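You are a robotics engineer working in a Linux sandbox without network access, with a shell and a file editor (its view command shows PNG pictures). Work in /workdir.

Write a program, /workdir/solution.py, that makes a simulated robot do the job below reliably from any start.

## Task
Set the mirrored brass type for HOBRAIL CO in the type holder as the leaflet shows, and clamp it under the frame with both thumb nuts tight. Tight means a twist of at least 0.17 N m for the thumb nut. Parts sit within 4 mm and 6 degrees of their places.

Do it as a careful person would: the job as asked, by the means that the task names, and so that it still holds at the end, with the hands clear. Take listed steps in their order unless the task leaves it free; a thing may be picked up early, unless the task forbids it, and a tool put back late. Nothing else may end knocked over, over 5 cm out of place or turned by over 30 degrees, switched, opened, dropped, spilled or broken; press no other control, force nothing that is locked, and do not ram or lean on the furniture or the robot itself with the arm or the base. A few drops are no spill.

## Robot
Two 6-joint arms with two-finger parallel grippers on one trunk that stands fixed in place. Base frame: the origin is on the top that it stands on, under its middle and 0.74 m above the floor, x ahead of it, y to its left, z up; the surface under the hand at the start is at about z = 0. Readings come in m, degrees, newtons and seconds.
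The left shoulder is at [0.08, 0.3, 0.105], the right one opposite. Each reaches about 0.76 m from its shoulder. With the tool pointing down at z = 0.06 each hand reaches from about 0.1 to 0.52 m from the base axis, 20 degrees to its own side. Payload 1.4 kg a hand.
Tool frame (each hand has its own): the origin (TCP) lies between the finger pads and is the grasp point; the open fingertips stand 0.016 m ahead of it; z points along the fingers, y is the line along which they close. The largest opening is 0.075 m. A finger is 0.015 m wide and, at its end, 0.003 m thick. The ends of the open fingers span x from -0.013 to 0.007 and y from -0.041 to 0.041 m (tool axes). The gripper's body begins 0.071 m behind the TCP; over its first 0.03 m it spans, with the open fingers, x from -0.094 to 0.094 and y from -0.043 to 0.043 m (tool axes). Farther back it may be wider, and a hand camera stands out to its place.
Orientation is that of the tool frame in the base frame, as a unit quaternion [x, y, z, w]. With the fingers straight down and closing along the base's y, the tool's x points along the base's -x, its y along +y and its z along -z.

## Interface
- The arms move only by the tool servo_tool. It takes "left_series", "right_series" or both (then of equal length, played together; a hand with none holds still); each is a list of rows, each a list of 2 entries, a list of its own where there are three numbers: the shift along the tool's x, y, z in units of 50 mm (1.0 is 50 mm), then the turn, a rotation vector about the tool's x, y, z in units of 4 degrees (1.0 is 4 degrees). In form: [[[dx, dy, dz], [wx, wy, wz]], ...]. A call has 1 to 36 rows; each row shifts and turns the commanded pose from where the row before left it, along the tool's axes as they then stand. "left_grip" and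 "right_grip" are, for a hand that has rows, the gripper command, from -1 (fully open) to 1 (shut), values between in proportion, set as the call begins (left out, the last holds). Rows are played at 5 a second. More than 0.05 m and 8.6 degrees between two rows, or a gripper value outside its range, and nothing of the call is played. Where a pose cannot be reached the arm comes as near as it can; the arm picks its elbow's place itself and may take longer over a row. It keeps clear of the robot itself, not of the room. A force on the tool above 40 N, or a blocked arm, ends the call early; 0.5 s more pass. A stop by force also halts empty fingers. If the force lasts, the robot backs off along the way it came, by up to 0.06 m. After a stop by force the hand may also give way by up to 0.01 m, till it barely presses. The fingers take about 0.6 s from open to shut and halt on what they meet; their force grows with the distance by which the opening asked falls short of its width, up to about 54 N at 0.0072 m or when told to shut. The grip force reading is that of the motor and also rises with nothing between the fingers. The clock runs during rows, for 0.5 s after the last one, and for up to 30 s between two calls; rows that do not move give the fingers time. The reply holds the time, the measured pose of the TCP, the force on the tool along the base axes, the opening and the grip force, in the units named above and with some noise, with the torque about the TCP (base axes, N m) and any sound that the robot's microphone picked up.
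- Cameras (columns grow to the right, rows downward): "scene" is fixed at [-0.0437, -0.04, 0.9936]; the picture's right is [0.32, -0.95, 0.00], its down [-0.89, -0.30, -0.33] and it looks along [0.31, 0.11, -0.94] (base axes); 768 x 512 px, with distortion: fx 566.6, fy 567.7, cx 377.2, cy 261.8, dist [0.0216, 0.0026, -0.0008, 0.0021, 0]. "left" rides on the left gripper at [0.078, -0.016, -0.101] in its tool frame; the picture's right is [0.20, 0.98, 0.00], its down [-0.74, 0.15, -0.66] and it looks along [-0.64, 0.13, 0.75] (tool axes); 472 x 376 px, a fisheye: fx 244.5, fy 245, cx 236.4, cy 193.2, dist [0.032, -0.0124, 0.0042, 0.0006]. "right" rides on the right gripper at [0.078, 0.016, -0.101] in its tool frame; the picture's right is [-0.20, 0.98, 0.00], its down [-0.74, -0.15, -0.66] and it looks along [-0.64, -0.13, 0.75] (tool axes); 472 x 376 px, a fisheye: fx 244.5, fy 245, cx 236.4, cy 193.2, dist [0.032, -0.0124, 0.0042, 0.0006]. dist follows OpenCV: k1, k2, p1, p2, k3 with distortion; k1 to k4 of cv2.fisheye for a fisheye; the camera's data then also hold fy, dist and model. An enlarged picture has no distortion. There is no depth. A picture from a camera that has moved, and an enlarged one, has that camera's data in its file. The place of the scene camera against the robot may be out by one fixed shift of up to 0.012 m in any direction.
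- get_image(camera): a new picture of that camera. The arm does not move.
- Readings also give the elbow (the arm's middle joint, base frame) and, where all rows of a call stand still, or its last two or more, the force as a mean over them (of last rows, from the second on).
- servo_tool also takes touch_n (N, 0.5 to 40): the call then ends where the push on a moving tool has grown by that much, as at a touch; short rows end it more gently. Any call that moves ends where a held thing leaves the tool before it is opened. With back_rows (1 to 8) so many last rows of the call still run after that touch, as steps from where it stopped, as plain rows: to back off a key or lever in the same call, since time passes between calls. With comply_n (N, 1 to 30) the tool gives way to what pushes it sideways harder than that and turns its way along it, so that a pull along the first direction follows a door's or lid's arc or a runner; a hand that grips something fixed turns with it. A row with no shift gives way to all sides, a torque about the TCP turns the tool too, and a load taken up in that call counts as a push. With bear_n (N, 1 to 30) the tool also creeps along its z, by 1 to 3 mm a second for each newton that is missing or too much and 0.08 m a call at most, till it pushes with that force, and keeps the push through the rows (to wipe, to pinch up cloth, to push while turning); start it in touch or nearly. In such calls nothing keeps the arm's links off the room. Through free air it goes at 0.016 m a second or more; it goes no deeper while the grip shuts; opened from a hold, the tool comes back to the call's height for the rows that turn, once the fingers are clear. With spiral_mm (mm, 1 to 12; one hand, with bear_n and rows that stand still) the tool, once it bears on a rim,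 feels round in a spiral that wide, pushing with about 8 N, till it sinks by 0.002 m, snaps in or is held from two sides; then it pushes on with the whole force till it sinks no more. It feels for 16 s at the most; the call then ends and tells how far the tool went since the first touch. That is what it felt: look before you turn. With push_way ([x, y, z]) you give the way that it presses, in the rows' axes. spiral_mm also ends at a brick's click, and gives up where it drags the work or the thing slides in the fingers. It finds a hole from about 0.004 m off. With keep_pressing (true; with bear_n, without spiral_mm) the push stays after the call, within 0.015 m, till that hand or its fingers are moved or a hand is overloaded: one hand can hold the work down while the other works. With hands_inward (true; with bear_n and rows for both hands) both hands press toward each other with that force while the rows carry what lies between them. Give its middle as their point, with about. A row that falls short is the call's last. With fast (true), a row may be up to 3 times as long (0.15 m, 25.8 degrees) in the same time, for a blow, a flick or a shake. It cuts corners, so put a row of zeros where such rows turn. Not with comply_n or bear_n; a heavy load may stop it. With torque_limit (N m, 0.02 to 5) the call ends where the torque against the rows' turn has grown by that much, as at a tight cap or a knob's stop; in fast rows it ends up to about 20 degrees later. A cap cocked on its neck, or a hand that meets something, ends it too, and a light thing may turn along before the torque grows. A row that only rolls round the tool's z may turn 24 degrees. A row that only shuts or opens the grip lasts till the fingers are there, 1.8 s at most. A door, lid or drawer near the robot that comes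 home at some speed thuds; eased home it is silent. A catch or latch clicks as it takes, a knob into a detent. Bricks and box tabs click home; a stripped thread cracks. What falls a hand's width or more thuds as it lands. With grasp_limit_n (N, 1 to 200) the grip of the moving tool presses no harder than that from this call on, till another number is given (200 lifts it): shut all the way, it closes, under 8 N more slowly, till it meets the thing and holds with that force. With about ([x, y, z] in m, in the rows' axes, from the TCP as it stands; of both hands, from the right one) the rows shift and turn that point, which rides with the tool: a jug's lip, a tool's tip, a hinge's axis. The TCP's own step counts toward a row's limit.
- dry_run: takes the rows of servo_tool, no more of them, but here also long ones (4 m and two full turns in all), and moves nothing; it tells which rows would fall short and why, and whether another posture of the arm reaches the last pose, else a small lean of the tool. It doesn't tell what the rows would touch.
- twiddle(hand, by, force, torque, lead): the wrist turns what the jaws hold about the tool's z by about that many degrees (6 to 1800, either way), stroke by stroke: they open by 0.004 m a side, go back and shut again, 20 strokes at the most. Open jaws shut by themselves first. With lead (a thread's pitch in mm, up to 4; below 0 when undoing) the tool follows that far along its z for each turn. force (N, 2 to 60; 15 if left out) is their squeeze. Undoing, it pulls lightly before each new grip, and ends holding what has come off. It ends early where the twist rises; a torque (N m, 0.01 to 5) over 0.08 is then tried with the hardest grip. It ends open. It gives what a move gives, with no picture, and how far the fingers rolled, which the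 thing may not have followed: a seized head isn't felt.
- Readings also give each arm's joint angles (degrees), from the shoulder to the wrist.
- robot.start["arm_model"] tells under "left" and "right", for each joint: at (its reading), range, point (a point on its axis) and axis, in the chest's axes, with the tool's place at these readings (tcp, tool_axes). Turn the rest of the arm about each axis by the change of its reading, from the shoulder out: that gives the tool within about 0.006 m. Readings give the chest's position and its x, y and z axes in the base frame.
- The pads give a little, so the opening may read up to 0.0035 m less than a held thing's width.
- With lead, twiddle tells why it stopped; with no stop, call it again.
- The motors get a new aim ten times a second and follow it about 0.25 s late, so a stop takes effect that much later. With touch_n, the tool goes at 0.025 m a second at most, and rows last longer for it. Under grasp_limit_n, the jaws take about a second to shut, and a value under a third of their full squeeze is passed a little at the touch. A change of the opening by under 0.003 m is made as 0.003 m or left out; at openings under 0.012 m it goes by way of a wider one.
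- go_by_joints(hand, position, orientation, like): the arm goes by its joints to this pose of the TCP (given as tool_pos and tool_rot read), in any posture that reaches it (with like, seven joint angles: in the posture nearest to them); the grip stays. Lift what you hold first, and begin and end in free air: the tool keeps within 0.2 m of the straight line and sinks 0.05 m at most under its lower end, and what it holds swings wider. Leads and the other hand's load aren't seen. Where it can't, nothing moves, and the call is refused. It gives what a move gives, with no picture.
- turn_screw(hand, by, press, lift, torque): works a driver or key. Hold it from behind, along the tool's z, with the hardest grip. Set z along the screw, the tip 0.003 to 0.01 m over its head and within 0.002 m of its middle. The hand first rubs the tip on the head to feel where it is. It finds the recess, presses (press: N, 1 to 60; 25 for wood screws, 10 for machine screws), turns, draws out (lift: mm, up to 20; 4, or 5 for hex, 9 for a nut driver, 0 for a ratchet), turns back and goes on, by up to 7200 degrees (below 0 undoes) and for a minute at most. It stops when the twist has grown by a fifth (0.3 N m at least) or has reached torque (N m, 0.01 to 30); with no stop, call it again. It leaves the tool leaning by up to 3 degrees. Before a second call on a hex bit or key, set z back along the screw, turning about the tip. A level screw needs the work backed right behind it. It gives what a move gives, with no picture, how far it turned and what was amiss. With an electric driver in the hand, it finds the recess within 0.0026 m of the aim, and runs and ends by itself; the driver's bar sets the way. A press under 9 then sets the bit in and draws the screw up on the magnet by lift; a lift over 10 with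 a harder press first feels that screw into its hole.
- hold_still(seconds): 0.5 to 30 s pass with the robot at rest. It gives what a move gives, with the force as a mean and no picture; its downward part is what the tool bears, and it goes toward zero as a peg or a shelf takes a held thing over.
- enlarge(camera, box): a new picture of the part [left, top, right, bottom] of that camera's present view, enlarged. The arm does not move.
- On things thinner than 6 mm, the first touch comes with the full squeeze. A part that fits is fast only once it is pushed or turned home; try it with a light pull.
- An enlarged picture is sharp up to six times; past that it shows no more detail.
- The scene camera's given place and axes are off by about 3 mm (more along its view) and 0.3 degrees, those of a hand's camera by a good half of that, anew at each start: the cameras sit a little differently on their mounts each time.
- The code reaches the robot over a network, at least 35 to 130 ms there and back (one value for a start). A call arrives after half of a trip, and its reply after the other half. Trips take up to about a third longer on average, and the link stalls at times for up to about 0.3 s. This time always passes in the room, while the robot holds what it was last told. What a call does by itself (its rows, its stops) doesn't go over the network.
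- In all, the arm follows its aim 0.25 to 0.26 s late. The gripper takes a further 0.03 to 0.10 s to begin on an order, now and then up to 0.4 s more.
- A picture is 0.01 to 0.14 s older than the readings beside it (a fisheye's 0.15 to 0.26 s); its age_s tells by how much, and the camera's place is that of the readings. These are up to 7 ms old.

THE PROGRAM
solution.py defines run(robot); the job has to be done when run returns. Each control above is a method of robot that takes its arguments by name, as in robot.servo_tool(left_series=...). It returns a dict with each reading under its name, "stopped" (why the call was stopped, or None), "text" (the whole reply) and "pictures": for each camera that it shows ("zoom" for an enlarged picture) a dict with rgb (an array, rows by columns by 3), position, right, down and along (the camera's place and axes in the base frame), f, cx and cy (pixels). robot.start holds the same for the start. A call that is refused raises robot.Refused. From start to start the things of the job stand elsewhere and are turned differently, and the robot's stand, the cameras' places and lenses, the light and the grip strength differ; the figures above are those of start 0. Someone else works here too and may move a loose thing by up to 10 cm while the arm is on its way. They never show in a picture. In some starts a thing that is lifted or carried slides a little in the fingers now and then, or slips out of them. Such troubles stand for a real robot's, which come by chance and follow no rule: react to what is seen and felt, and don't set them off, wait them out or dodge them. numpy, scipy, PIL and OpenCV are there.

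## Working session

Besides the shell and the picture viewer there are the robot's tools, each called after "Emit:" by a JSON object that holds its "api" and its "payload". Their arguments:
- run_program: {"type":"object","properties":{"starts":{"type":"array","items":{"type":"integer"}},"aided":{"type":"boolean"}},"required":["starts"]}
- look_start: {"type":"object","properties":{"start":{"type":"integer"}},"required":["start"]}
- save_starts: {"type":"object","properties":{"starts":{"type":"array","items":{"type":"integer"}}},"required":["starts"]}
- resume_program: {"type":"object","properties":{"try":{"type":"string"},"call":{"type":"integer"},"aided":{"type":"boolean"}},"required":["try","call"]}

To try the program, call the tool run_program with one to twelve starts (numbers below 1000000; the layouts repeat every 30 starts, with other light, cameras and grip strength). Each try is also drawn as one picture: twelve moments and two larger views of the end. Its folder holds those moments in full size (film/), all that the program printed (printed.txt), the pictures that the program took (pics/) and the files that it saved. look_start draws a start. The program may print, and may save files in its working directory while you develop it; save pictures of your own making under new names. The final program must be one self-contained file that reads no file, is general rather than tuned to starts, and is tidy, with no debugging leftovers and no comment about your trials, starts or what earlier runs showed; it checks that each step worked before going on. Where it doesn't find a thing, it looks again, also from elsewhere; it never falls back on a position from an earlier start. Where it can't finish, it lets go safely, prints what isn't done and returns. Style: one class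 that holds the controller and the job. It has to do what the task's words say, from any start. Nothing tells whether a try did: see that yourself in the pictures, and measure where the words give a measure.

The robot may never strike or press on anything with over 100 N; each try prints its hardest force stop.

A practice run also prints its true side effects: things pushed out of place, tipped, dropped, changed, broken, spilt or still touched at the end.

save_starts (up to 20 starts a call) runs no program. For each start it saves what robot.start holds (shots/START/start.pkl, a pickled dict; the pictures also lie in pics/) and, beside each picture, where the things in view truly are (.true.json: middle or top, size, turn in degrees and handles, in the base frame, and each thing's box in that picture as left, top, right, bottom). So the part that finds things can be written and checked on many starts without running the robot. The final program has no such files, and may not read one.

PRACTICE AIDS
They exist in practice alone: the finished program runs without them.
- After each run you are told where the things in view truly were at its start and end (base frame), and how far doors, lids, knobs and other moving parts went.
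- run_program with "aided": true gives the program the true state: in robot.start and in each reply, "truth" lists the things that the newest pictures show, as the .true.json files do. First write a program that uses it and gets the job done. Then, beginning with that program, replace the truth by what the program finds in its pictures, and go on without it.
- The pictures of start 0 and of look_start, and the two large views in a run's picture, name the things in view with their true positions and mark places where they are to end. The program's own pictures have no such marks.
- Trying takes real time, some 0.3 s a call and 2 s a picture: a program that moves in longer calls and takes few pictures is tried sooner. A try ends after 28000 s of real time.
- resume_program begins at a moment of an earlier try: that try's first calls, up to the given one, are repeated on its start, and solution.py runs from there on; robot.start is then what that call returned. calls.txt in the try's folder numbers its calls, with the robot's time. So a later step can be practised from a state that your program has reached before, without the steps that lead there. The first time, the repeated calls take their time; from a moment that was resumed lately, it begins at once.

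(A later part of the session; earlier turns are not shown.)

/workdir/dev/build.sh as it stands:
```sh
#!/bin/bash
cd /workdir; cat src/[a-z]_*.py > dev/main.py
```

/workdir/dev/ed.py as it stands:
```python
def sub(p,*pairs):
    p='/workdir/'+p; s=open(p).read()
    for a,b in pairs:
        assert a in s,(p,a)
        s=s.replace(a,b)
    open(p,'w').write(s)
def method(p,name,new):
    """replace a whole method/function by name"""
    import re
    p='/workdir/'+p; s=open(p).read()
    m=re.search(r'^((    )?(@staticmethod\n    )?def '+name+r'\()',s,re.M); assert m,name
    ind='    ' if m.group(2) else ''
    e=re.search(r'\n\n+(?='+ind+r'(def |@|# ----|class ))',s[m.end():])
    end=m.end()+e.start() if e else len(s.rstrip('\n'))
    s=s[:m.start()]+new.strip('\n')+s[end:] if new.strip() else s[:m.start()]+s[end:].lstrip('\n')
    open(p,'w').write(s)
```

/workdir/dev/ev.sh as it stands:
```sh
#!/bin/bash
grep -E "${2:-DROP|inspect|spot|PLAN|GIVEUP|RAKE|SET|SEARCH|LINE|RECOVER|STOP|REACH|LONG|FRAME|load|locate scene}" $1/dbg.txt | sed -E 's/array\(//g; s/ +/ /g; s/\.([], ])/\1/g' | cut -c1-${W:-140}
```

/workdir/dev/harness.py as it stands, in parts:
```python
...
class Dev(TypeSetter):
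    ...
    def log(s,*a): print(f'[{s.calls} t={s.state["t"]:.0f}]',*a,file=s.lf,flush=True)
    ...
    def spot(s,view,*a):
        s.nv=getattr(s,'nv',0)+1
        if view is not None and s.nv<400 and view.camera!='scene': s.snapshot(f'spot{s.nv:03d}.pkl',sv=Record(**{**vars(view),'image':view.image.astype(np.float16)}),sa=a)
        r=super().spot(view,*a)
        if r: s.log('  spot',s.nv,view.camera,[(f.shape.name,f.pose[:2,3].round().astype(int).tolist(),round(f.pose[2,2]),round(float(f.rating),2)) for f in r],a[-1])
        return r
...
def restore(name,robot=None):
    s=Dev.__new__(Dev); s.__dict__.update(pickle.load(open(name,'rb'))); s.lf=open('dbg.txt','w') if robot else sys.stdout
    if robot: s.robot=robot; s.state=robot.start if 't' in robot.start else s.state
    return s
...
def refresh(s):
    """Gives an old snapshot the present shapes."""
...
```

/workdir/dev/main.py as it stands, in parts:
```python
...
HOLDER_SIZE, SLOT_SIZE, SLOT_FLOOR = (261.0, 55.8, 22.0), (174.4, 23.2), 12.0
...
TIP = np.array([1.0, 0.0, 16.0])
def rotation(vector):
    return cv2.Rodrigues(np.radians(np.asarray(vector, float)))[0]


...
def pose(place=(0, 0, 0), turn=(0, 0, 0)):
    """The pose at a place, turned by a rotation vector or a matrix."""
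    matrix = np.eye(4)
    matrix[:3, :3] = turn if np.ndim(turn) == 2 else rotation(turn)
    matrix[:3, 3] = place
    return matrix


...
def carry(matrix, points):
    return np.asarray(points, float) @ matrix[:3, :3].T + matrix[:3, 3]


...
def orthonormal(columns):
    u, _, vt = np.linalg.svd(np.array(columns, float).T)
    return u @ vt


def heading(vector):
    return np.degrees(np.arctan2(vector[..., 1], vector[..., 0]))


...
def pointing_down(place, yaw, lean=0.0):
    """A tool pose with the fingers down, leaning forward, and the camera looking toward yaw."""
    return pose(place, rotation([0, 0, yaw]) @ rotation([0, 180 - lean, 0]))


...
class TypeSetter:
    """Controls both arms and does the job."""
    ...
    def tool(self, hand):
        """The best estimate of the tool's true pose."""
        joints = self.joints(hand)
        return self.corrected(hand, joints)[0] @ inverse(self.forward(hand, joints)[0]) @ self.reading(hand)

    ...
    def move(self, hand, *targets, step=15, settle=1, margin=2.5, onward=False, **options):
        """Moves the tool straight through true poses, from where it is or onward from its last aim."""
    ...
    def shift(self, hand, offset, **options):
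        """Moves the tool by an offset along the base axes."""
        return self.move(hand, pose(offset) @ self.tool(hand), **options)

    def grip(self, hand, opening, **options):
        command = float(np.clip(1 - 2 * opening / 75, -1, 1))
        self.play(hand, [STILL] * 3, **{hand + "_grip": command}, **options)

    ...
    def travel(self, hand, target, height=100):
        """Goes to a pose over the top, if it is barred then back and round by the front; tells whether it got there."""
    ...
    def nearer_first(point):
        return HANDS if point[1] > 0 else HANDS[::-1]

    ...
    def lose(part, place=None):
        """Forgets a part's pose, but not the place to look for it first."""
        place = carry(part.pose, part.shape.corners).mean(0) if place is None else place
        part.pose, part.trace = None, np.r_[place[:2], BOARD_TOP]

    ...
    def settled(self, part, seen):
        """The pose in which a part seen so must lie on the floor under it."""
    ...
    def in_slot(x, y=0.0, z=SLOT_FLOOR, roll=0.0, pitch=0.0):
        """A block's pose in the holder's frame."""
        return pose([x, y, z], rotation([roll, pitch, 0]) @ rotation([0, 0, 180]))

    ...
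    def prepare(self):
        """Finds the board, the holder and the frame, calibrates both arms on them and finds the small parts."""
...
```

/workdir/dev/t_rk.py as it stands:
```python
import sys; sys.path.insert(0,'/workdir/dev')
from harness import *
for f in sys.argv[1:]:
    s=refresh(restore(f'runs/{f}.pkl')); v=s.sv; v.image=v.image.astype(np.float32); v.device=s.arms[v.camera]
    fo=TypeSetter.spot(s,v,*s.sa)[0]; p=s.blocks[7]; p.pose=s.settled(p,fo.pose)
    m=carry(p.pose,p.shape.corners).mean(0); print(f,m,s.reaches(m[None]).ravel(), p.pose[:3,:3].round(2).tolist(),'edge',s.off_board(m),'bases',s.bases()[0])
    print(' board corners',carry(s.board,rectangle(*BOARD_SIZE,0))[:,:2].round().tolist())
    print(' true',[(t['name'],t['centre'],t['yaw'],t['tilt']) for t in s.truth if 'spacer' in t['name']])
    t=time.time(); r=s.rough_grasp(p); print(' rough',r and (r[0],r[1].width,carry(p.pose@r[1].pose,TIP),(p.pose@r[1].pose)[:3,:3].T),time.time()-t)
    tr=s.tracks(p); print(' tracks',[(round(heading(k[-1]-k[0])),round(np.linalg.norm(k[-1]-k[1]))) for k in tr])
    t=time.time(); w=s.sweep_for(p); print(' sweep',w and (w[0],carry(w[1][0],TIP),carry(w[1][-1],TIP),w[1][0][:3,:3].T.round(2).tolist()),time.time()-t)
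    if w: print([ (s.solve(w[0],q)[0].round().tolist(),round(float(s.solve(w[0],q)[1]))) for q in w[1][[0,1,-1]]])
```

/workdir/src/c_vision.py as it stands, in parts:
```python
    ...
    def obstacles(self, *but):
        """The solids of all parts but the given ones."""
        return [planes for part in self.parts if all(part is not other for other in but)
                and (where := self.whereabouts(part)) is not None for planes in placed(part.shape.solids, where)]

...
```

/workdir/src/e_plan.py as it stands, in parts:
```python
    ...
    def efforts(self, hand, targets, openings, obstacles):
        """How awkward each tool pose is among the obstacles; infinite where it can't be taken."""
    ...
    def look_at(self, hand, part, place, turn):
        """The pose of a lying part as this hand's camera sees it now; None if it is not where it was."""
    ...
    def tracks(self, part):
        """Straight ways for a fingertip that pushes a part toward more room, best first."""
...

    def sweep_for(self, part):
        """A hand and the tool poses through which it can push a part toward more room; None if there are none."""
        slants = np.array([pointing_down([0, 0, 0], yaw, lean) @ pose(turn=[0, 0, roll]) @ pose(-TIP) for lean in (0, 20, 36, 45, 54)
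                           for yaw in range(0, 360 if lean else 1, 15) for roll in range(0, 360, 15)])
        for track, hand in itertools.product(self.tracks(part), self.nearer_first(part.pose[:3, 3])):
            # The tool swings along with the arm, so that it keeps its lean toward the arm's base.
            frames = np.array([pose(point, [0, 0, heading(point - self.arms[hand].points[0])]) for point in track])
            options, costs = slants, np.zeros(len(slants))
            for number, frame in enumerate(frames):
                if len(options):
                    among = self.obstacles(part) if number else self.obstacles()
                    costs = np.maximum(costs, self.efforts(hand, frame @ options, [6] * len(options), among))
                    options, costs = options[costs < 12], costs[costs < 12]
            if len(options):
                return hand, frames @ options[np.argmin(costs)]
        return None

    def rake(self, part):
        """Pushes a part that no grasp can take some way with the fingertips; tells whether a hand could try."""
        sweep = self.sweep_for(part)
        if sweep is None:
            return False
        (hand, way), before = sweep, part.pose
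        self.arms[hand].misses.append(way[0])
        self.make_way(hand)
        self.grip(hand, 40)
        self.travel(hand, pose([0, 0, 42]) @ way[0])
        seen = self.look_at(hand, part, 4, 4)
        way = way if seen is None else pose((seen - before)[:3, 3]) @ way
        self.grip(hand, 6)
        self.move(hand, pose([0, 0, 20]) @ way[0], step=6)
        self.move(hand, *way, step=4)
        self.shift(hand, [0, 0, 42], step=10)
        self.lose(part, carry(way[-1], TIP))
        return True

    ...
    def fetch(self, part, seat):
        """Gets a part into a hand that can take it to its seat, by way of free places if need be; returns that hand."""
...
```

View /workdir/runs/075_start142/pics/000_scene.png

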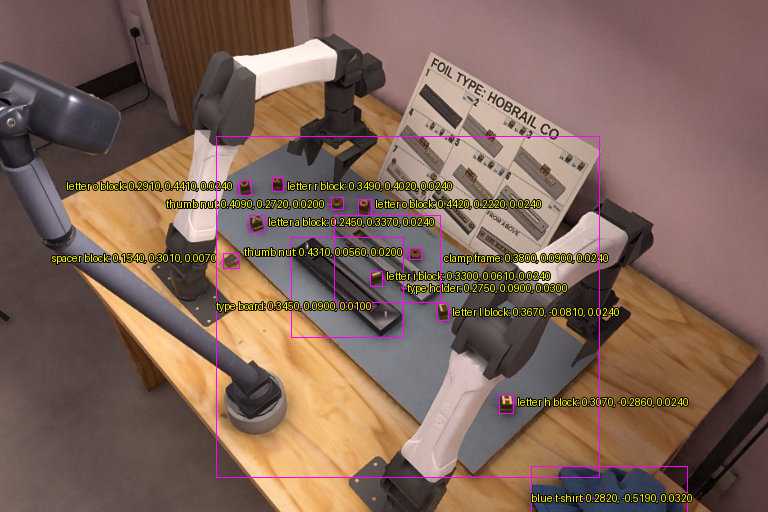

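```bash
cd /workdir; sed -n 330,404p runs/074_start112/dbg.txt | grep -v -E "\] [0-9]+ (fit|locate)|  at " | cut -c1-170; sed -n 1,12p runs/074_start112/dbg.txt | cut -c1-150; W=140 dev/ev.sh runs/074_start112 "SET |GIVEUP|SEARCHED" | head -24
```

```text
[523 t=1092] LONG frame True [390.  91.  20.]
[526 t=1105] mount left True [ 5.84  0.04 -1.2 ]
[539 t=1130] CALIB left True
[543 t=1144] mount right True [ 3.62  1.75 -0.05]
[560 t=1183] CALIB right True
[560 t=1183] SEARCH ['I']
[560 t=1183]   inspect [282. 117.  12.] False
[564 t=1197]   inspect [372. -81.  12.] False
[568 t=1210]   spot 232 right [('L', [379, -81], 1, 1.41)] upright
[568 t=1210]   inspect [164. 306.  12.] False
[572 t=1222]   spot 234 left [('_', [174, 302], 0, 1.24)] upright
[572 t=1222]   inspect [ 291. -228.   12.] False
[576 t=1236]   spot 236 right [('C', [295, -230], 1, 1.42)] upright
[576 t=1236]   inspect [297. 445.  12.] False
[580 t=1244]   spot 238 left [('O', [299, 444], 1, 1.44)] upright
[580 t=1244]   inspect [440.  60.  12.] False
[583 t=1253]   spot 240 left [('nut', [440, 60], 1, 1.17)] upright
[583 t=1253]   inspect [418. 273.  12.] False
[586 t=1260]   spot 242 left [('nut', [418, 275], 1, 1.14)] upright
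[606 t=1271]   inspect [282. 117.  12.] True
[609 t=1296]   inspect [372. -81.  12.] True
[613 t=1318]   inspect [164. 306.  12.] True
[617 t=1334]   inspect [ 291. -228.   12.] True
[621 t=1352]   inspect [297. 445.  12.] True
[625 t=1360]   spot 294 left [('I', [223, 520], -1, 1.14)] askew
[625 t=1360] SEARCHED True 148s [('I', (223, 520, -1)), ('L', (378, -81, 1)), ('_', (174, 302, 0)), ('C', (295, -230, 1)), ('O', (299, 444, 1)), ('nut', (440, 60, 1)), ('
[625 t=1360] PLAN I [223. 520.  23.] ('left', 1, array([0.61, 0.  , 0.79]), (array([ 216., -101.,   18.]), array([-1.,  0.,  0.]))) 43.4s
[628 t=1396] GIVEUP left I w 32.0
[630 t=1400] SEARCH ['I']
[630 t=1400]   inspect [223. 532.  12.] False
[653 t=1413]   spot 303 scene [('_', [512, 86], 1, 0.65)] upright
[653 t=1413]   inspect [512.  86.  23.] False
[657 t=1433]   inspect [223. 532.  12.] True
[660 t=1450]   inspect [285. 181.  12.] True
[663 t=1462]   spot 340 left [('I', [288, 105], -1, 1.16)] askew
[663 t=1462] SEARCHED True 75s [('I', (288, 105, -1)), ('L', (378, -81, 1)), ('_', (174, 302, 0)), ('C', (295, -230, 1)), ('O', (299, 444, 1)), ('nut', (440, 60, 1)), ('n
[663 t=1462] PLAN I [288. 105.  44.] None 35.3s
[686 t=1516] GIVEUP left I w 10.9
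[689 t=1527]    load False w 10.9 F 27.7 in tool [-12.71   1.68  26.  ] 
[694 t=1534]   spot 342 left [('I', [327, 336], 0, 1.33)] flat
[694 t=1534] RAKE drawn out True
[694 t=1534] PLAN I [327. 336.  24.] ('left', 0, array([ 0.,  1., -0.]), (array([ 238., -114.,   24.]), array([ 0. , -1. , -0.1]))) 35.1s
[10 t=33] 1 locate scene holder sc 0.91 sh 1.00 st 1.3 [ 0.8  0.9 -6.5  0.1  0.   0.1] err [10.17  1.9 ] yaw 0.1 tz 0.03 tilt 0
[11 t=33] 2 locate scene holder sc 0.65 sh 1.00 st 2.8 [ 1.8 10.9 -6.8  0.   0.  -0. ] err [ 10.39 -40.98] yaw 0.1 tz 0.03 tilt 0
[12 t=33] 3 locate scene holder sc 0.35 sh 1.00 st 0.8 [ 0.1 -0.9 -4.8  0.  -0.1  0.2] err [111.25  -4.7 ] yaw 0.0 tz 0.03 tilt 0
[12 t=33] LONG holder True [285.  92.  12.]
[14 t=33] 4 locate scene frame sc 0.82 sh 1.00 st 1.3 [-0.2 -0.8  1.5  0.2 -0.   0. ] err [10.28  0.98] yaw 0.2 tz 0.024 tilt 0
[15 t=33] 5 locate scene frame sc 0.80 sh 1.00 st 3.4 [-1.2 -1.7  5.   0.4 -0.1  0.1] err [12.62  3.73] yaw 0.2 tz 0.024 tilt 0
[16 t=33] 6 locate scene frame sc 0.60 sh 1.00 st 0.5 [ 0.5  0.9  0.1 -0.  -0.  -0.1] err [ 15.18 -39.72] yaw 0.0 tz 0.024 tilt 0
[17 t=33] 7 locate scene frame sc 0.59 sh 1.00 st 0.6 [ 0.5  1.3 -1.  -0.   0.  -0.1] err [ 11.58 -43.41] yaw -0.0 tz 0.024 tilt 0
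[17 t=33] LONG frame True [390.  91.  20.]
[20 t=45] 8 fit x8 left pads sc 0.97 sh 1.00 st 2.0 [ 6.   0.3 -0.9 -0.   0.   0. ] 
[20 t=45] mount left True [ 6.04 -0.23 -0.94]
[23 t=50] 9 locate left frame sc 0.94 sh 0.92 st 2.0 [-19.8 -12.4   5.3  -2.    0.1  -3.3] err [ -9.51 -11.38] yaw -3.1 tz 0.024 tilt 0
[101 t=207] SEARCHED True 191s [('H', (312, -286, 1)), ('O', (451, 225, 1)), ('B', (352, -162, 1)), ('R', (356, 406, 1)), ('A', (252, 341, 1
[133 t=252] SET H right True
[169 t=304] SET O left True
[238 t=403] SET B left True
[275 t=453] SET R left True
[312 t=496] SET A left True
[328 t=514] SET I left False
[328 t=514] GIVEUP left I w 0.0
[511 t=1073] SEARCHED False 963s [('I', None), ('L', (372, -82, 1)), ('_', (175, 305, 0)), ('C', (290, -229, 1)), ('O', (297, 445, 1)), ('nu
[625 t=1360] SEARCHED True 148s [('I', (223, 520, -1)), ('L', (378, -81, 1)), ('_', (174, 302, 0)), ('C', (295, -230, 1)), ('O', (299, 444, 
[628 t=1396] GIVEUP left I w 32.0
[663 t=1462] SEARCHED True 75s [('I', (288, 105, -1)), ('L', (378, -81, 1)), ('_', (174, 302, 0)), ('C', (295, -230, 1)), ('O', (299, 444, 1
[686 t=1516] GIVEUP left I w 10.9
[759 t=1659] SET I left True
[812 t=1729] SET L right True
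[827 t=1800] SEARCHED True 5s [('_', (143, 350, 0)), ('C', (295, -230, 1)), ('O', (299, 444, 1)), ('nut', (440, 60, 1)), ('nut', (418, 275, 
[842 t=1872] SEARCHED True 4s [('_', (139, 285, 1)), ('C', (295, -230, 1)), ('O', (299, 444, 1)), ('nut', (440, 60, 1)), ('nut', (418, 275, 
[878 t=1970] SEARCHED True 77s [('_', (271, 167, -1)), ('C', (295, -230, 1)), ('O', (299, 444, 1)), ('nut', (440, 60, 1)), ('nut', (418, 275
[900 t=2020] GIVEUP left _ w 0.0
[936 t=2081] SEARCHED True 69s [('_', (301, 51, 0)), ('C', (295, -230, 1)), ('O', (299, 444, 1)), ('nut', (440, 60, 1)), ('nut', (418, 275, 
[955 t=2129] GIVEUP left nut w 22.6
[984 t=2194] GIVEUP left _ w 0.0
[1017 t=2248] SEARCHED True 60s [('_', (379, 77, -1)), ('C', (295, -230, 1)), ('O', (299, 444, 1)), ('nut', (332, 327, 1)), ('nut', (418, 27
[1038 t=2297] GIVEUP left _ w 0.0
```

```bash
cd /workdir; cat > /tmp/e2.py <<'EOF'
import sys; sys.path.insert(0,'/workdir/dev')
from ed import *
method('src/e_plan.py','sweep_for','''    def sweep_for(self, part):
        """A hand and the tool poses through which it can push a part toward more room; None if there are none."""
        slants = np.array([pointing_down([0, 0, 0], yaw, lean)[:3, 2] for lean in (0, 20, 28, 36, 45, 54)
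                           for yaw in range(0, 360 if lean else 1, 15)])
        rolls = [pose(turn=[0, 0, roll]) @ pose(-TIP) for roll in range(0, 360, 90)]
        for track, hand in itertools.product(self.tracks(part), self.nearer_first(part.pose[:3, 3])):
            push, ways = track[-1] - track[0], []
            for point in track:
                # The fingers keep their lean toward the arm's base, and one of their sides square to the push.
                forwards = slants @ rotation([0, 0, heading(point - self.arms[hand].points[0])]).T
                faces = push - np.outer(forwards @ push / forwards[:, 2], [0, 0, 1])
                ways.append([pose(point, orthonormal([np.cross(face, forward), face, forward])) @ roll
                             for face, forward in zip(faces, forwards) for roll in rolls])
            ways, costs = np.array(ways), np.zeros(len(ways[0]))
            for number in range(len(track)):
                if len(costs):
                    among = self.obstacles(part) if number else self.obstacles()
                    costs = np.maximum(costs, self.efforts(hand, ways[number], [6] * len(costs), among))
                    ways, costs = ways[:, costs < 12], costs[costs < 12]
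            if len(costs):
                return hand, ways[:, np.argmin(costs)]
        return None
''')
sub('src/e_plan.py',('''        self.travel(hand, pose([0, 0, 42]) @ way[0])
        seen = self.look_at(hand, part, 4, 4)
        way = way if seen is None else pose((seen - before)[:3, 3]) @ way
        self.grip(hand, 6)
        self.move(hand, pose([0, 0, 20]) @ way[0], step=6)
        self.move(hand, *way, step=4)
        self.shift(hand, [0, 0, 42], step=10)
        self.lose(part, carry(way[-1], TIP))
        return True''','''        if self.travel(hand, pose([0, 0, 42]) @ way[0]):
            seen = self.look_at(hand, part, 4, 4)
            way = way if seen is None else pose((seen - before)[:3, 3]) @ way
            self.grip(hand, 6)
            if self.move(hand, pose([0, 0, 20]) @ way[0], step=6):
                self.move(hand, *way, step=4)
            self.shift(hand, [0, 0, 42], step=10)
            self.lose(part, carry(self.tool(hand), TIP))
        return True'''))
EOF
python3 /tmp/e2.py; dev/build.sh; sed -i 's/fo=TypeSetter.spot(s,v,\*s.sa)\[0\]/s.blocks[7].pose=None; fo=(TypeSetter.spot(s,v,*s.sa) or TypeSetter.spot(s,v,*s.sa[:2],"flat"))[0]/' dev/t_rk.py; python3 dev/t_rk.py 074_start142/spot052 074_start112/spot234 074_start112/spot348 074_start142/spot055
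```

```text
074_start142/spot052 [160.93 304.44   6.5 ] [ 90.72 606.58] [[-0.0, -0.03, -1.0], [0.0, -1.0, 0.03], [-1.0, 0.0, 0.0]] edge 23.801354027428317 bases [ 70.23 302.31   0.  ]
 board corners [[512.0, -332.0], [515.0, 508.0], [185.0, 509.0], [182.0, -331.0]]
 true [('spacer block', [0.154, 0.301, 0.007], -21.0, 90)]
 rough None 2.1469058990478516
 tracks [(90, 100), (-90, 100), (-105, 40), (90, 70), (-90, 70), (-105, 100), (-105, 70), (105, 70), (105, 40), (105, 100), (-90, 40), (90, 40), (-120, 40), (120, 40)]
 sweep None 6.63782811164856
074_start112/spot234 [162.74 302.77   6.5 ] [ 89.39 609.42] [[-0.0, -0.03, -1.0], [0.0, -1.0, 0.03], [-1.0, 0.0, 0.0]] edge 23.905538495594698 bases [ 73.36 301.69   0.  ]
 board corners [[517.0, -332.0], [516.0, 508.0], [186.0, 507.0], [187.0, -333.0]]
 true [('spacer block', [0.154, 0.301, 0.007], -21.0, 90)]
 rough None 1.9206368923187256
 tracks [(90, 100), (-90, 100), (90, 70), (-90, 70), (105, 40), (105, 70), (-105, 40), (105, 100), (-105, 100), (-105, 70), (90, 40), (-90, 40), (-120, 40), (120, 40)]
 sweep None 6.432993173599243
074_start112/spot348 [138.88 340.58   6.5 ] [ 76.56 643.94] [[-0.0, 0.91, -0.42], [-0.0, -0.42, -0.91], [-1.0, 0.0, 0.0]] edge 47.72765925956355 bases [ 73.61 300.56   0.  ]
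 board corners [[517.0, -332.0], [516.0, 508.0], [186.0, 507.0], [187.0, -333.0]]
 true [('spacer block', [0.13, 0.341, 0.007], 65.0, 90)]
 rough None 1.975938081741333
 tracks [(90, 100), (75, 100), (75, 70), (90, 70), (75, 40), (90, 40), (60, 40), (-75, 40), (-90, 100), (-75, 70), (-75, 100), (-90, 70), (-60, 40), (-90, 40)]
 sweep None 5.902493476867676
074_start142/spot055 [136.18 342.65   6.5 ] [ 78.21 640.32] [[-0.0, 0.9, -0.43], [-0.0, -0.43, -0.9], [-1.0, 0.0, 0.0]] edge 48.681199987158266 bases [ 69.14 302.37   0.  ]
 board corners [[512.0, -332.0], [515.0, 508.0], [185.0, 509.0], [182.0, -331.0]]
 true [('spacer block', [0.131, 0.34, 0.007], 66.0, 90)]
 rough None 2.0681638717651367
 tracks [(90, 100), (75, 100), (75, 70), (90, 70), (75, 40), (90, 40), (60, 40), (-75, 40), (-75, 70), (-90, 100), (-75, 100), (-60, 40), (-90, 70), (-90, 40)]
 sweep None 6.600473165512085
```

```bash
cd /workdir; cat > dev/t_rk2.py <<'EOF'
import sys; sys.path.insert(0,'/workdir/dev')
from harness import *
s=refresh(restore(f'runs/074_start142/spot052.pkl')); v=s.sv; v.image=v.image.astype(np.float32); v.device=s.arms[v.camera]
fo=TypeSetter.spot(s,v,*s.sa)[0]; p=s.blocks[7]; p.pose=s.settled(p,fo.pose)
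keys=[(lean,yaw,roll) for lean in (0,20,28,36,45,54) for yaw in range(-180,180 if lean else -179,15) for roll in range(0,360,15)]
sl=np.array([pointing_down([0,0,0],y,l)@pose(turn=[0,0,r])@pose(-TIP) for l,y,r in keys])
for y in (279,304,330,360,404):
    T=pose([161,y,8])@sl
    e=s.efforts('left',T,[6]*len(T),s.obstacles(p))
    ok=np.flatnonzero(e<12)
    print(y,len(ok))
    if y in(279,304,330):
      for i in ok[np.argsort(e[ok])][:400:max(1,len(ok)//22)]: print('   ',keys[i],f'e {e[i]:.1f} x {heading(T[i,:3,0]):.0f} xz {T[i,2,0]:.2f} y {heading(T[i,:3,1]):.0f} yz {T[i,2,1]:.2f}')
EOF
python3 dev/t_rk2.py
```

```text
279 39
    (20, -180, 240) e 1.8 x 118 xz 0.17 y 32 yz -0.30
    (20, 150, 120) e 1.8 x -148 xz 0.17 y 118 yz 0.30
    (28, 120, 105) e 2.2 x -163 xz 0.12 y 103 yz 0.45
    (28, 165, 240) e 2.2 x 102 xz 0.23 y 18 yz -0.41
    (28, -165, 255) e 2.2 x 118 xz 0.12 y 32 yz -0.45
    (28, 135, 105) e 2.2 x -148 xz 0.12 y 118 yz 0.45
    (28, -180, 255) e 2.4 x 103 xz 0.12 y 17 yz -0.45
    (20, 165, 225) e 2.4 x 118 xz 0.24 y 32 yz -0.24
    (28, -180, 240) e 2.4 x 117 xz 0.23 y 33 yz -0.41
    (28, 150, 120) e 2.4 x -147 xz 0.23 y 117 yz 0.41
    (28, 135, 120) e 2.5 x -162 xz 0.23 y 102 yz 0.41
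    (28, 150, 105) e 2.5 x -133 xz 0.12 y 133 yz 0.45
    (28, 165, 120) e 2.5 x -132 xz 0.23 y 132 yz 0.41
    (28, -150, 270) e 2.5 x 120 xz 0.00 y 30 yz -0.47
    (28, 135, 210) e 2.6 x 102 xz 0.41 y 18 yz -0.23
    (28, 120, 195) e 2.7 x 103 xz 0.45 y 17 yz -0.12
    (28, 120, 90) e 2.7 x -150 xz -0.00 y 120 yz 0.47
    (28, -165, 240) e 2.9 x 132 xz 0.23 y 48 yz -0.41
    (36, 105, 90) e 3.0 x -165 xz -0.00 y 105 yz 0.59
    (36, -135, 270) e 3.1 x 135 xz 0.00 y 45 yz -0.59
    (36, 135, 225) e 3.1 x 84 xz 0.42 y 6 yz -0.42
    (36, 150, 240) e 3.1 x 85 xz 0.29 y 6 yz -0.51
    (36, 120, 90) e 3.2 x -150 xz -0.00 y 120 yz 0.59
    (36, -150, 270) e 3.2 x 120 xz 0.00 y 30 yz -0.59
    (36, 165, 255) e 3.2 x 87 xz 0.15 y 3 yz -0.57
    (36, -180, 270) e 3.3 x 90 xz 0.00 y 0 yz -0.59
    (36, 135, 90) e 3.3 x -135 xz -0.00 y 135 yz 0.59
    (36, -165, 270) e 3.3 x 105 xz 0.00 y 15 yz -0.59
    (36, 150, 90) e 3.4 x -120 xz -0.00 y 150 yz 0.59
    (36, 165, 270) e 3.4 x 75 xz 0.00 y -15 yz -0.59
    (36, 150, 255) e 3.5 x 72 xz 0.15 y -12 yz -0.57
    (36, -150, 285) e 3.6 x 108 xz -0.15 y 12 yz -0.57
    (36, -165, 285) e 3.7 x 93 xz -0.15 y -3 yz -0.57
    (36, 165, 90) e 3.7 x -105 xz -0.00 y 165 yz 0.59
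    (45, 105, 75) e 4.6 x -154 xz -0.18 y 126 yz 0.68
    (45, -120, 285) e 4.6 x 139 xz -0.18 y 39 yz -0.68
    (45, -135, 285) e 4.7 x 124 xz -0.18 y 24 yz -0.68
    (45, 135, 255) e 5.0 x 56 xz 0.18 y -24 yz -0.68
    (54, 90, 75) e 6.7 x -171 xz -0.21 y 115 yz 0.78
304 26
    (28, -150, 255) e 2.4 x 133 xz 0.12 y 47 yz -0.45
    (28, 150, 105) e 2.4 x -133 xz 0.12 y 133 yz 0.45
    (28, 165, 120) e 2.4 x -132 xz 0.23 y 132 yz 0.41
    (28, -165, 240) e 2.4 x 132 xz 0.23 y 48 yz -0.41
    (28, -180, 120) e 2.7 x -117 xz 0.23 y 147 yz 0.41
    (28, -180, 240) e 2.8 x 117 xz 0.23 y 33 yz -0.41
    (28, -135, 255) e 2.8 x 148 xz 0.12 y 62 yz -0.45
    (28, -135, 165) e 2.9 x -118 xz 0.45 y 148 yz 0.12
    (28, -165, 135) e 2.9 x -116 xz 0.33 y 146 yz 0.33
    (28, -165, 255) e 2.9 x 118 xz 0.12 y 32 yz -0.45
    (28, 165, 225) e 3.0 x 116 xz 0.33 y 34 yz -0.33
    (36, -120, 270) e 3.2 x 150 xz 0.00 y 60 yz -0.59
    (36, -180, 105) e 3.2 x -102 xz 0.15 y 162 yz 0.57
    (36, -135, 270) e 3.2 x 135 xz 0.00 y 45 yz -0.59
    (36, 135, 90) e 3.3 x -135 xz -0.00 y 135 yz 0.59
    (36, -150, 270) e 3.3 x 120 xz 0.00 y 30 yz -0.59
    (36, 120, 90) e 3.3 x -150 xz -0.00 y 120 yz 0.59
    (36, 150, 90) e 3.3 x -120 xz -0.00 y 150 yz 0.59
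    (36, -165, 120) e 3.4 x -100 xz 0.29 y 159 yz 0.51
    (36, -165, 270) e 3.4 x 105 xz 0.00 y 15 yz -0.59
    (36, 165, 90) e 3.6 x -105 xz -0.00 y 165 yz 0.59
    (45, -105, 270) e 4.4 x 165 xz 0.00 y 75 yz -0.71
    (45, -120, 285) e 4.7 x 139 xz -0.18 y 39 yz -0.68
    (45, 120, 75) e 4.8 x -139 xz -0.18 y 141 yz 0.68
    (45, 135, 75) e 4.9 x -124 xz -0.18 y 156 yz 0.68
    (45, 150, 255) e 5.0 x 71 xz 0.18 y -9 yz -0.68
330 55
    (20, -180, 120) e 1.7 x -118 xz 0.17 y 148 yz 0.30
    (20, -165, 225) e 1.8 x 148 xz 0.24 y 62 yz -0.24
    (28, -135, 150) e 2.1 x -102 xz 0.41 y 162 yz 0.23
    (28, -165, 120) e 2.1 x -102 xz 0.23 y 162 yz 0.41
    (28, -135, 255) e 2.2 x 148 xz 0.12 y 62 yz -0.45
    (28, -120, 255) e 2.3 x 163 xz 0.12 y 77 yz -0.45
    (28, -105, 270) e 2.3 x 165 xz 0.00 y 75 yz -0.47
    (28, -150, 255) e 2.4 x 133 xz 0.12 y 47 yz -0.45
    (28, -150, 240) e 2.4 x 147 xz 0.23 y 63 yz -0.41
    (28, 165, 120) e 2.5 x -132 xz 0.23 y 132 yz 0.41
    (28, -135, 240) e 2.6 x 162 xz 0.23 y 78 yz -0.41
    (36, -105, 270) e 3.0 x 165 xz 0.00 y 75 yz -0.59
    (36, 135, 90) e 3.1 x -135 xz -0.00 y 135 yz 0.59
    (36, -180, 105) e 3.1 x -102 xz 0.15 y 162 yz 0.57
    (36, 150, 90) e 3.2 x -120 xz -0.00 y 150 yz 0.59
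    (36, -165, 105) e 3.2 x -87 xz 0.15 y 177 yz 0.57
    (36, -180, 90) e 3.3 x -90 xz -0.00 y -180 yz 0.59
    (36, -165, 120) e 3.3 x -100 xz 0.29 y 159 yz 0.51
    (36, -165, 90) e 3.3 x -75 xz -0.00 y -165 yz 0.59
    (36, -120, 285) e 3.4 x 138 xz -0.15 y 42 yz -0.57
    (36, -180, 255) e 3.4 x 102 xz 0.15 y 18 yz -0.57
    (36, -135, 120) e 3.5 x -70 xz 0.29 y -171 yz 0.51
    (36, -105, 285) e 3.6 x 153 xz -0.15 y 57 yz -0.57
    (45, -90, 270) e 4.2 x -180 xz 0.00 y 90 yz -0.71
    (45, -90, 285) e 4.5 x 169 xz -0.18 y 69 yz -0.68
    (45, -105, 285) e 4.7 x 154 xz -0.18 y 54 yz -0.68
    (45, 150, 75) e 4.9 x -109 xz -0.18 y 171 yz 0.68
    (45, -150, 105) e 5.1 x -71 xz 0.18 y -171 yz 0.68
360 163
404 484
```

```bash
cd /workdir; cat dev/one.py; cat dev/full.py; cat > /tmp/e3.py <<'EOF'
import sys; sys.path.insert(0,'/workdir/dev')
from ed import *
method('src/e_plan.py','sweep_for','''    def sweep_for(self, part):
        """A hand and the tool poses through which it can push a part toward more room; None if there are none."""
        slants = np.array([pointing_down([0, 0, 0], yaw, lean) @ pose(turn=[0, 0, roll]) @ pose(-TIP) for lean in (0, 20, 28, 36, 45, 54)
                           for yaw in range(0, 360 if lean else 1, 15) for roll in range(0, 360, 15)])
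        for track, hand in itertools.product(self.tracks(part), self.nearer_first(part.pose[:3, 3])):
            # The tool swings along with the arm, so that it keeps its lean toward the arm's base.
            frames = np.array([pose(point, [0, 0, heading(point - self.arms[hand].points[0])]) for point in track])
            ways, costs = frames[:, None] @ slants, np.zeros(len(slants))
            for number in range(len(track)):
                if len(costs):
                    among = self.obstacles(part) if number else self.obstacles()
                    costs = np.maximum(costs, self.efforts(hand, ways[number], [6] * len(costs), among))
                    ways, costs = ways[:, costs < 12], costs[costs < 12]
            if len(costs):
                # The part stays ahead of a finger whose flat side is square to the push.
                skew = abs(np.sin(np.radians(heading(ways[1:, :, :3, 1]) - heading(track[-1] - track[0])))).mean(0)
                return hand, ways[:, np.argmin(costs + 8 * skew)]
        return None
''')
EOF
python3 /tmp/e3.py; dev/build.sh; python3 dev/t_rk.py 074_start142/spot052 074_start112/spot234 074_start112/spot348 | grep -A1 sweep
cat > dev/rk.py <<'EOF'
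import sys; sys.path.insert(0,'/workdir/dev')
from harness import *
def run(robot):
    s=Dev(robot); s.cut=480
    try:
        s.prepare(); b=s.blocks[7]; s.deadline=s.state['t']+900
        h=s.fetch(b,s.in_slot(30,0,SLOT_FLOOR+4)); s.log('FETCHED',h)
    except SystemExit: pass
EOF
cp dev/rk.py solution.py
```

```text
import sys,glob; sys.path.insert(0,'/workdir/dev')
from harness import *
SNAPS=[l.strip() for l in open('/workdir/dev/snaps.txt') if l.strip()]
def pick_snap(robot):
    best=min(SNAPS,key=lambda f:abs(pickle.load(open('/workdir/runs/'+f,'rb'))['state']['t']-robot.start['t']))
    s=refresh(restore('/workdir/runs/'+best,robot)); s.log('SNAP',best); return s
class Cut(BaseException): pass
def run(robot):
    try: go(robot)
    except Cut: print('CUT')
def go(robot):
    s=pick_snap(robot); t0=s.t0=time.time(); s.cut=1e9; call=s.call
    def limited(*a,**k):
        if time.time()-t0>600: raise Cut()
        return call(*a,**k)
    Dev.call=lambda self,*a,**k: limited(*a,**k)
    todo=[b for b in s.blocks if b.seat is None]
    if todo: print(s.add_block(todo[0]))
    elif s.frame.seat is None: print(s.add_frame())
    else: print([s.add_nut(n,x) for n,x in zip(s.nuts,(-STUD_X,STUD_X)) if n.seat is None])
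import sys; sys.path.insert(0,'/workdir/dev')
from harness import *
def run(robot):
    s=Dev(robot); s.cut=2700; t=time.time()
    undone=s.work(); s.withdraw(); s.log('END',undone,f'{time.time()-t:.0f}s'); print(undone)
 sweep ('left', array([160.93, 279.44,   8.  ]), array([160.93, 404.44,   8.  ]), [[-0.49, 0.84, 0.23], [0.73, 0.55, -0.41], [-0.47, -0.03, -0.88]]) 1.2579028606414795
[([15.0, 3.0, 137.0, 67.0, 79.0, -46.0], 18), ([1.0, 2.0, 137.0, 67.0, 79.0, -47.0], 14), ([-45.0, 12.0, 127.0, 68.0, 80.0, -49.0], 20)]
--
 sweep ('left', array([162.74, 277.77,   8.  ]), array([162.74, 402.77,   8.  ]), [[-0.48, 0.84, 0.23], [0.74, 0.54, -0.41], [-0.47, -0.02, -0.88]]) 1.134383201599121
[([16.0, 2.0, 137.0, 66.0, 79.0, -46.0], 17), ([1.0, 1.0, 138.0, 66.0, 80.0, -47.0], 13), ([-45.0, 11.0, 128.0, 67.0, 81.0, -50.0], 21)]
--
 sweep ('left', array([132.41, 364.73,   8.  ]), array([149.23, 301.95,   8.  ]), [[-0.95, -0.11, 0.29], [-0.26, 0.82, -0.51], [-0.18, -0.56, -0.81]]) 8.782519817352295
[([-52.0, 10.0, 135.0, 69.0, 76.0, -47.0], 19), ([-37.0, 8.0, 138.0, 68.0, 76.0, -47.0], 10), ([-10.0, 8.0, 138.0, 68.0, 75.0, -46.0], 7)]
```

Emit:
{"api": "run_program", "payload": {"starts": [22,52,112,142], "aided": true}}

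```text
start 22: the program ran to its end; ended at 417 s after 180 calls; force stops 0; side effects: none; picture: runs/076_start22/film.png
truly, at the start (base frame, m): type holder middle [0.275, 0.09, 0.03], turned -90.0 degrees; letter h block middle [0.307, -0.286, 0.024], turned -43.0 degrees; letter o block middle [0.291, 0.441, 0.024], turned 151.0 degrees; letter b block middle [0.347, -0.161, 0.024], turned 3.0 degrees; letter r block middle [0.349, 0.402, 0.024], turned 37.0 degrees; letter a block middle [0.245, 0.337, 0.024], turned -15.0 degrees; letter i block middle [0.33, 0.061, 0.024], turned -110.0 degrees; letter l block middle [0.367, -0.081, 0.024], turned 150.0 degrees; spacer block middle [0.154, 0.301, 0.007], turned -21.0 degrees; letter c block middle [0.286, -0.229, 0.024], turned -7.0 degrees; letter o block middle [0.442, 0.222, 0.024], turned -153.0 degrees; clamp frame middle [0.38, 0.09, 0.024], turned -90.0 degrees; thumb nut middle [0.409, 0.272, 0.02], turned -124.0 degrees; thumb nut middle [0.431, 0.056, 0.02], turned 8.0 degrees; type board middle [0.345, 0.09, 0.01], turned -90.0 degrees; blue t-shirt middle [0.282, -0.519, 0.032], its own corners (two of the hem, then the upper outer ends) [[0.361, -0.515, 0.001], [0.289, -0.523, 0.001], [0.233, -0.421, 0.001], [0.337, -0.596, 0.001]], the middle of its top edge [0.198, -0.497, 0.005], 20% lying open
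truly, at the end (base frame, m): type holder middle [0.275, 0.09, 0.03], turned -90.0 degrees; letter h block middle [0.307, -0.286, 0.024], turned -42.0 degrees; letter o block middle [0.291, 0.441, 0.024], turned 151.0 degrees; letter b block middle [0.347, -0.161, 0.024], turned 4.0 degrees; letter r block middle [0.349, 0.402, 0.024], turned 38.0 degrees; letter a block middle [0.354, 0.326, 0.024], turned -75.0 degrees; letter i block middle [0.33, 0.061, 0.024], turned -110.0 degrees; letter l block middle [0.367, -0.081, 0.024], turned 150.0 degrees; spacer block middle [0.219, 0.476, 0.019], turned -34.0 degrees; letter c block middle [0.286, -0.229, 0.024], turned -7.0 degrees; letter o block middle [0.442, 0.222, 0.024], turned -153.0 degrees; clamp frame middle [0.38, 0.09, 0.024], turned -90.0 degrees; thumb nut middle [0.409, 0.272, 0.02], turned -123.0 degrees; thumb nut middle [0.431, 0.056, 0.02], turned 8.0 degrees; blue t-shirt middle [0.282, -0.519, 0.032], its own corners (two of the hem, then the upper outer ends) [[0.361, -0.515, 0.001], [0.289, -0.523, 0.001], [0.233, -0.421, 0.001], [0.337, -0.596, 0.001]], the middle of its top edge [0.198, -0.497, 0.005], 20% lying open; type board middle [0.345, 0.09, 0.01], turned -90.0 degrees

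start 52: the program ran to its end; ended at 403 s after 172 calls; force stops 0; side effects: none; picture: runs/076_start52/film.png
truly, at the start (base frame, m): type holder middle [0.275, 0.09, 0.03], turned -90.0 degrees; letter h block middle [0.307, -0.286, 0.024], turned -43.0 degrees; letter o block middle [0.291, 0.441, 0.024], turned 151.0 degrees; letter b block middle [0.347, -0.161, 0.024], turned 3.0 degrees; letter r block middle [0.349, 0.402, 0.024], turned 37.0 degrees; letter a block middle [0.245, 0.337, 0.024], turned -15.0 degrees; letter i block middle [0.33, 0.061, 0.024], turned -110.0 degrees; letter l block middle [0.367, -0.081, 0.024], turned 150.0 degrees; spacer block middle [0.154, 0.301, 0.007], turned -21.0 degrees; letter c block middle [0.286, -0.229, 0.024], turned -7.0 degrees; letter o block middle [0.442, 0.222, 0.024], turned -153.0 degrees; clamp frame middle [0.38, 0.09, 0.024], turned -90.0 degrees; thumb nut middle [0.409, 0.272, 0.02], turned -124.0 degrees; thumb nut middle [0.431, 0.056, 0.02], turned 8.0 degrees; type board middle [0.345, 0.09, 0.01], turned -90.0 degrees; blue t-shirt middle [0.282, -0.519, 0.032], its own corners (two of the hem, then the upper outer ends) [[0.361, -0.515, 0.001], [0.289, -0.523, 0.001], [0.233, -0.421, 0.001], [0.337, -0.596, 0.001]], the middle of its top edge [0.198, -0.497, 0.005], 20% lying open
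truly, at the end (base frame, m): type holder middle [0.275, 0.09, 0.03], turned -90.0 degrees; letter h block middle [0.307, -0.286, 0.024], turned -43.0 degrees; letter o block middle [0.291, 0.441, 0.024], turned 151.0 degrees; letter b block middle [0.347, -0.161, 0.024], turned 3.0 degrees; letter r block middle [0.349, 0.402, 0.024], turned 37.0 degrees; letter a block middle [0.367, 0.326, 0.024], turned 105.0 degrees; letter i block middle [0.33, 0.061, 0.024], turned -110.0 degrees; letter l block middle [0.367, -0.081, 0.024], turned 150.0 degrees; spacer block middle [0.122, 0.294, 0.007], turned 49.0 degrees; letter c block middle [0.286, -0.229, 0.024], turned -7.0 degrees; letter o block middle [0.442, 0.222, 0.024], turned -153.0 degrees; clamp frame middle [0.38, 0.09, 0.024], turned -90.0 degrees; thumb nut middle [0.409, 0.272, 0.02], turned -124.0 degrees; thumb nut middle [0.431, 0.056, 0.02], turned 8.0 degrees

start 112: the program ran to its end; ended at 382 s after 156 calls; force stops 0; side effects: none; picture: runs/076_start112/film.png
truly, at the start (base frame, m): type holder middle [0.275, 0.09, 0.03], turned -90.0 degrees; letter h block middle [0.307, -0.286, 0.024], turned -43.0 degrees; letter o block middle [0.291, 0.441, 0.024], turned 151.0 degrees; letter b block middle [0.347, -0.161, 0.024], turned 3.0 degrees; letter r block middle [0.349, 0.402, 0.024], turned 37.0 degrees; letter a block middle [0.245, 0.337, 0.024], turned -15.0 degrees; letter i block middle [0.33, 0.061, 0.024], turned -110.0 degrees; letter l block middle [0.367, -0.081, 0.024], turned 150.0 degrees; spacer block middle [0.154, 0.301, 0.007], turned -21.0 degrees; letter c block middle [0.286, -0.229, 0.024], turned -7.0 degrees; letter o block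 middle [0.442, 0.222, 0.024], turned -153.0 degrees; clamp frame middle [0.38, 0.09, 0.024], turned -90.0 degrees; thumb nut middle [0.409, 0.272, 0.02], turned -124.0 degrees; thumb nut middle [0.431, 0.056, 0.02], turned 8.0 degrees; type board middle [0.345, 0.09, 0.01], turned -90.0 degrees; blue t-shirt middle [0.282, -0.519, 0.032], its own corners (two of the hem, then the upper outer ends) [[0.361, -0.515, 0.001], [0.289, -0.523, 0.001], [0.233, -0.421, 0.001], [0.337, -0.596, 0.001]], the middle of its top edge [0.198, -0.497, 0.005], 20% lying open
truly, at the end (base frame, m): type holder middle [0.275, 0.09, 0.03], turned -90.0 degrees; letter o block middle [0.291, 0.441, 0.024], turned 151.0 degrees; letter b block middle [0.347, -0.161, 0.024], turned 3.0 degrees; letter r block middle [0.349, 0.402, 0.024], turned 37.0 degrees; letter a block middle [0.368, 0.323, 0.024], turned 105.0 degrees; letter i block middle [0.33, 0.061, 0.024], turned -110.0 degrees; letter l block middle [0.367, -0.081, 0.024], turned 150.0 degrees; spacer block middle [0.309, 0.279, 0.019], turned 75.0 degrees; letter o block middle [0.442, 0.222, 0.024], turned -153.0 degrees; clamp frame middle [0.38, 0.09, 0.024], turned -90.0 degrees; thumb nut middle [0.409, 0.272, 0.02], turned -124.0 degrees; thumb nut middle [0.431, 0.056, 0.02], turned 8.0 degrees; blue t-shirt middle [0.282, -0.519, 0.032], its own corners (two of the hem, then the upper outer ends) [[0.361, -0.515, 0.001], [0.289, -0.523, 0.001], [0.233, -0.421, 0.001], [0.337, -0.596, 0.001]], the middle of its top edge [0.198, -0.497, 0.005], 20% lying open; type board middle [0.345, 0.09, 0.01], turned -90.0 degrees; type leaflet middle [0.626, 0.07, 0.133], turned -90.0 degrees

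start 142: the program ran to its end; ended at 390 s after 157 calls; force stops 0; side effects: none; picture: runs/076_start142/film.png
truly, at the start (base frame, m): type holder middle [0.275, 0.09, 0.03], turned -90.0 degrees; letter h block middle [0.307, -0.286, 0.024], turned -43.0 degrees; letter o block middle [0.291, 0.441, 0.024], turned 151.0 degrees; letter b block middle [0.347, -0.161, 0.024], turned 3.0 degrees; letter r block middle [0.349, 0.402, 0.024], turned 37.0 degrees; letter a block middle [0.245, 0.337, 0.024], turned -15.0 degrees; letter i block middle [0.33, 0.061, 0.024], turned -110.0 degrees; letter l block middle [0.367, -0.081, 0.024], turned 150.0 degrees; spacer block middle [0.154, 0.301, 0.007], turned -21.0 degrees; letter c block middle [0.286, -0.229, 0.024], turned -7.0 degrees; letter o block middle [0.442, 0.222, 0.024], turned -153.0 degrees; clamp frame middle [0.38, 0.09, 0.024], turned -90.0 degrees; thumb nut middle [0.409, 0.272, 0.02], turned -124.0 degrees; thumb nut middle [0.431, 0.056, 0.02], turned 8.0 degrees; type board middle [0.345, 0.09, 0.01], turned -90.0 degrees; blue t-shirt middle [0.282, -0.519, 0.032], its own corners (two of the hem, then the upper outer ends) [[0.361, -0.515, 0.001], [0.289, -0.523, 0.001], [0.233, -0.421, 0.001], [0.337, -0.596, 0.001]], the middle of its top edge [0.198, -0.497, 0.005], 20% lying open
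truly, at the end (base frame, m): type holder middle [0.275, 0.09, 0.03], turned -90.0 degrees; letter o block middle [0.291, 0.441, 0.024], turned 151.0 degrees; letter r block middle [0.349, 0.402, 0.024], turned 37.0 degrees; letter a block middle [0.367, 0.325, 0.024], turned 105.0 degrees; letter i block middle [0.33, 0.061, 0.024], turned -110.0 degrees; letter l block middle [0.367, -0.081, 0.024], turned 150.0 degrees; spacer block middle [0.309, 0.281, 0.019], turned -73.0 degrees; letter o block middle [0.442, 0.222, 0.024], turned -153.0 degrees; clamp frame middle [0.38, 0.09, 0.024], turned -90.0 degrees; thumb nut middle [0.409, 0.272, 0.02], turned -124.0 degrees; thumb nut middle [0.431, 0.056, 0.02], turned 8.0 degrees; blue t-shirt middle [0.282, -0.519, 0.032], its own corners (two of the hem, then the upper outer ends) [[0.361, -0.515, 0.001], [0.289, -0.523, 0.001], [0.233, -0.421, 0.001], [0.337, -0.596, 0.001]], the middle of its top edge [0.198, -0.497, 0.005], 20% lying open; type board middle [0.345, 0.09, 0.01], turned -90.0 degrees; type leaflet middle [0.626, 0.07, 0.133], turned -90.0 degrees
```

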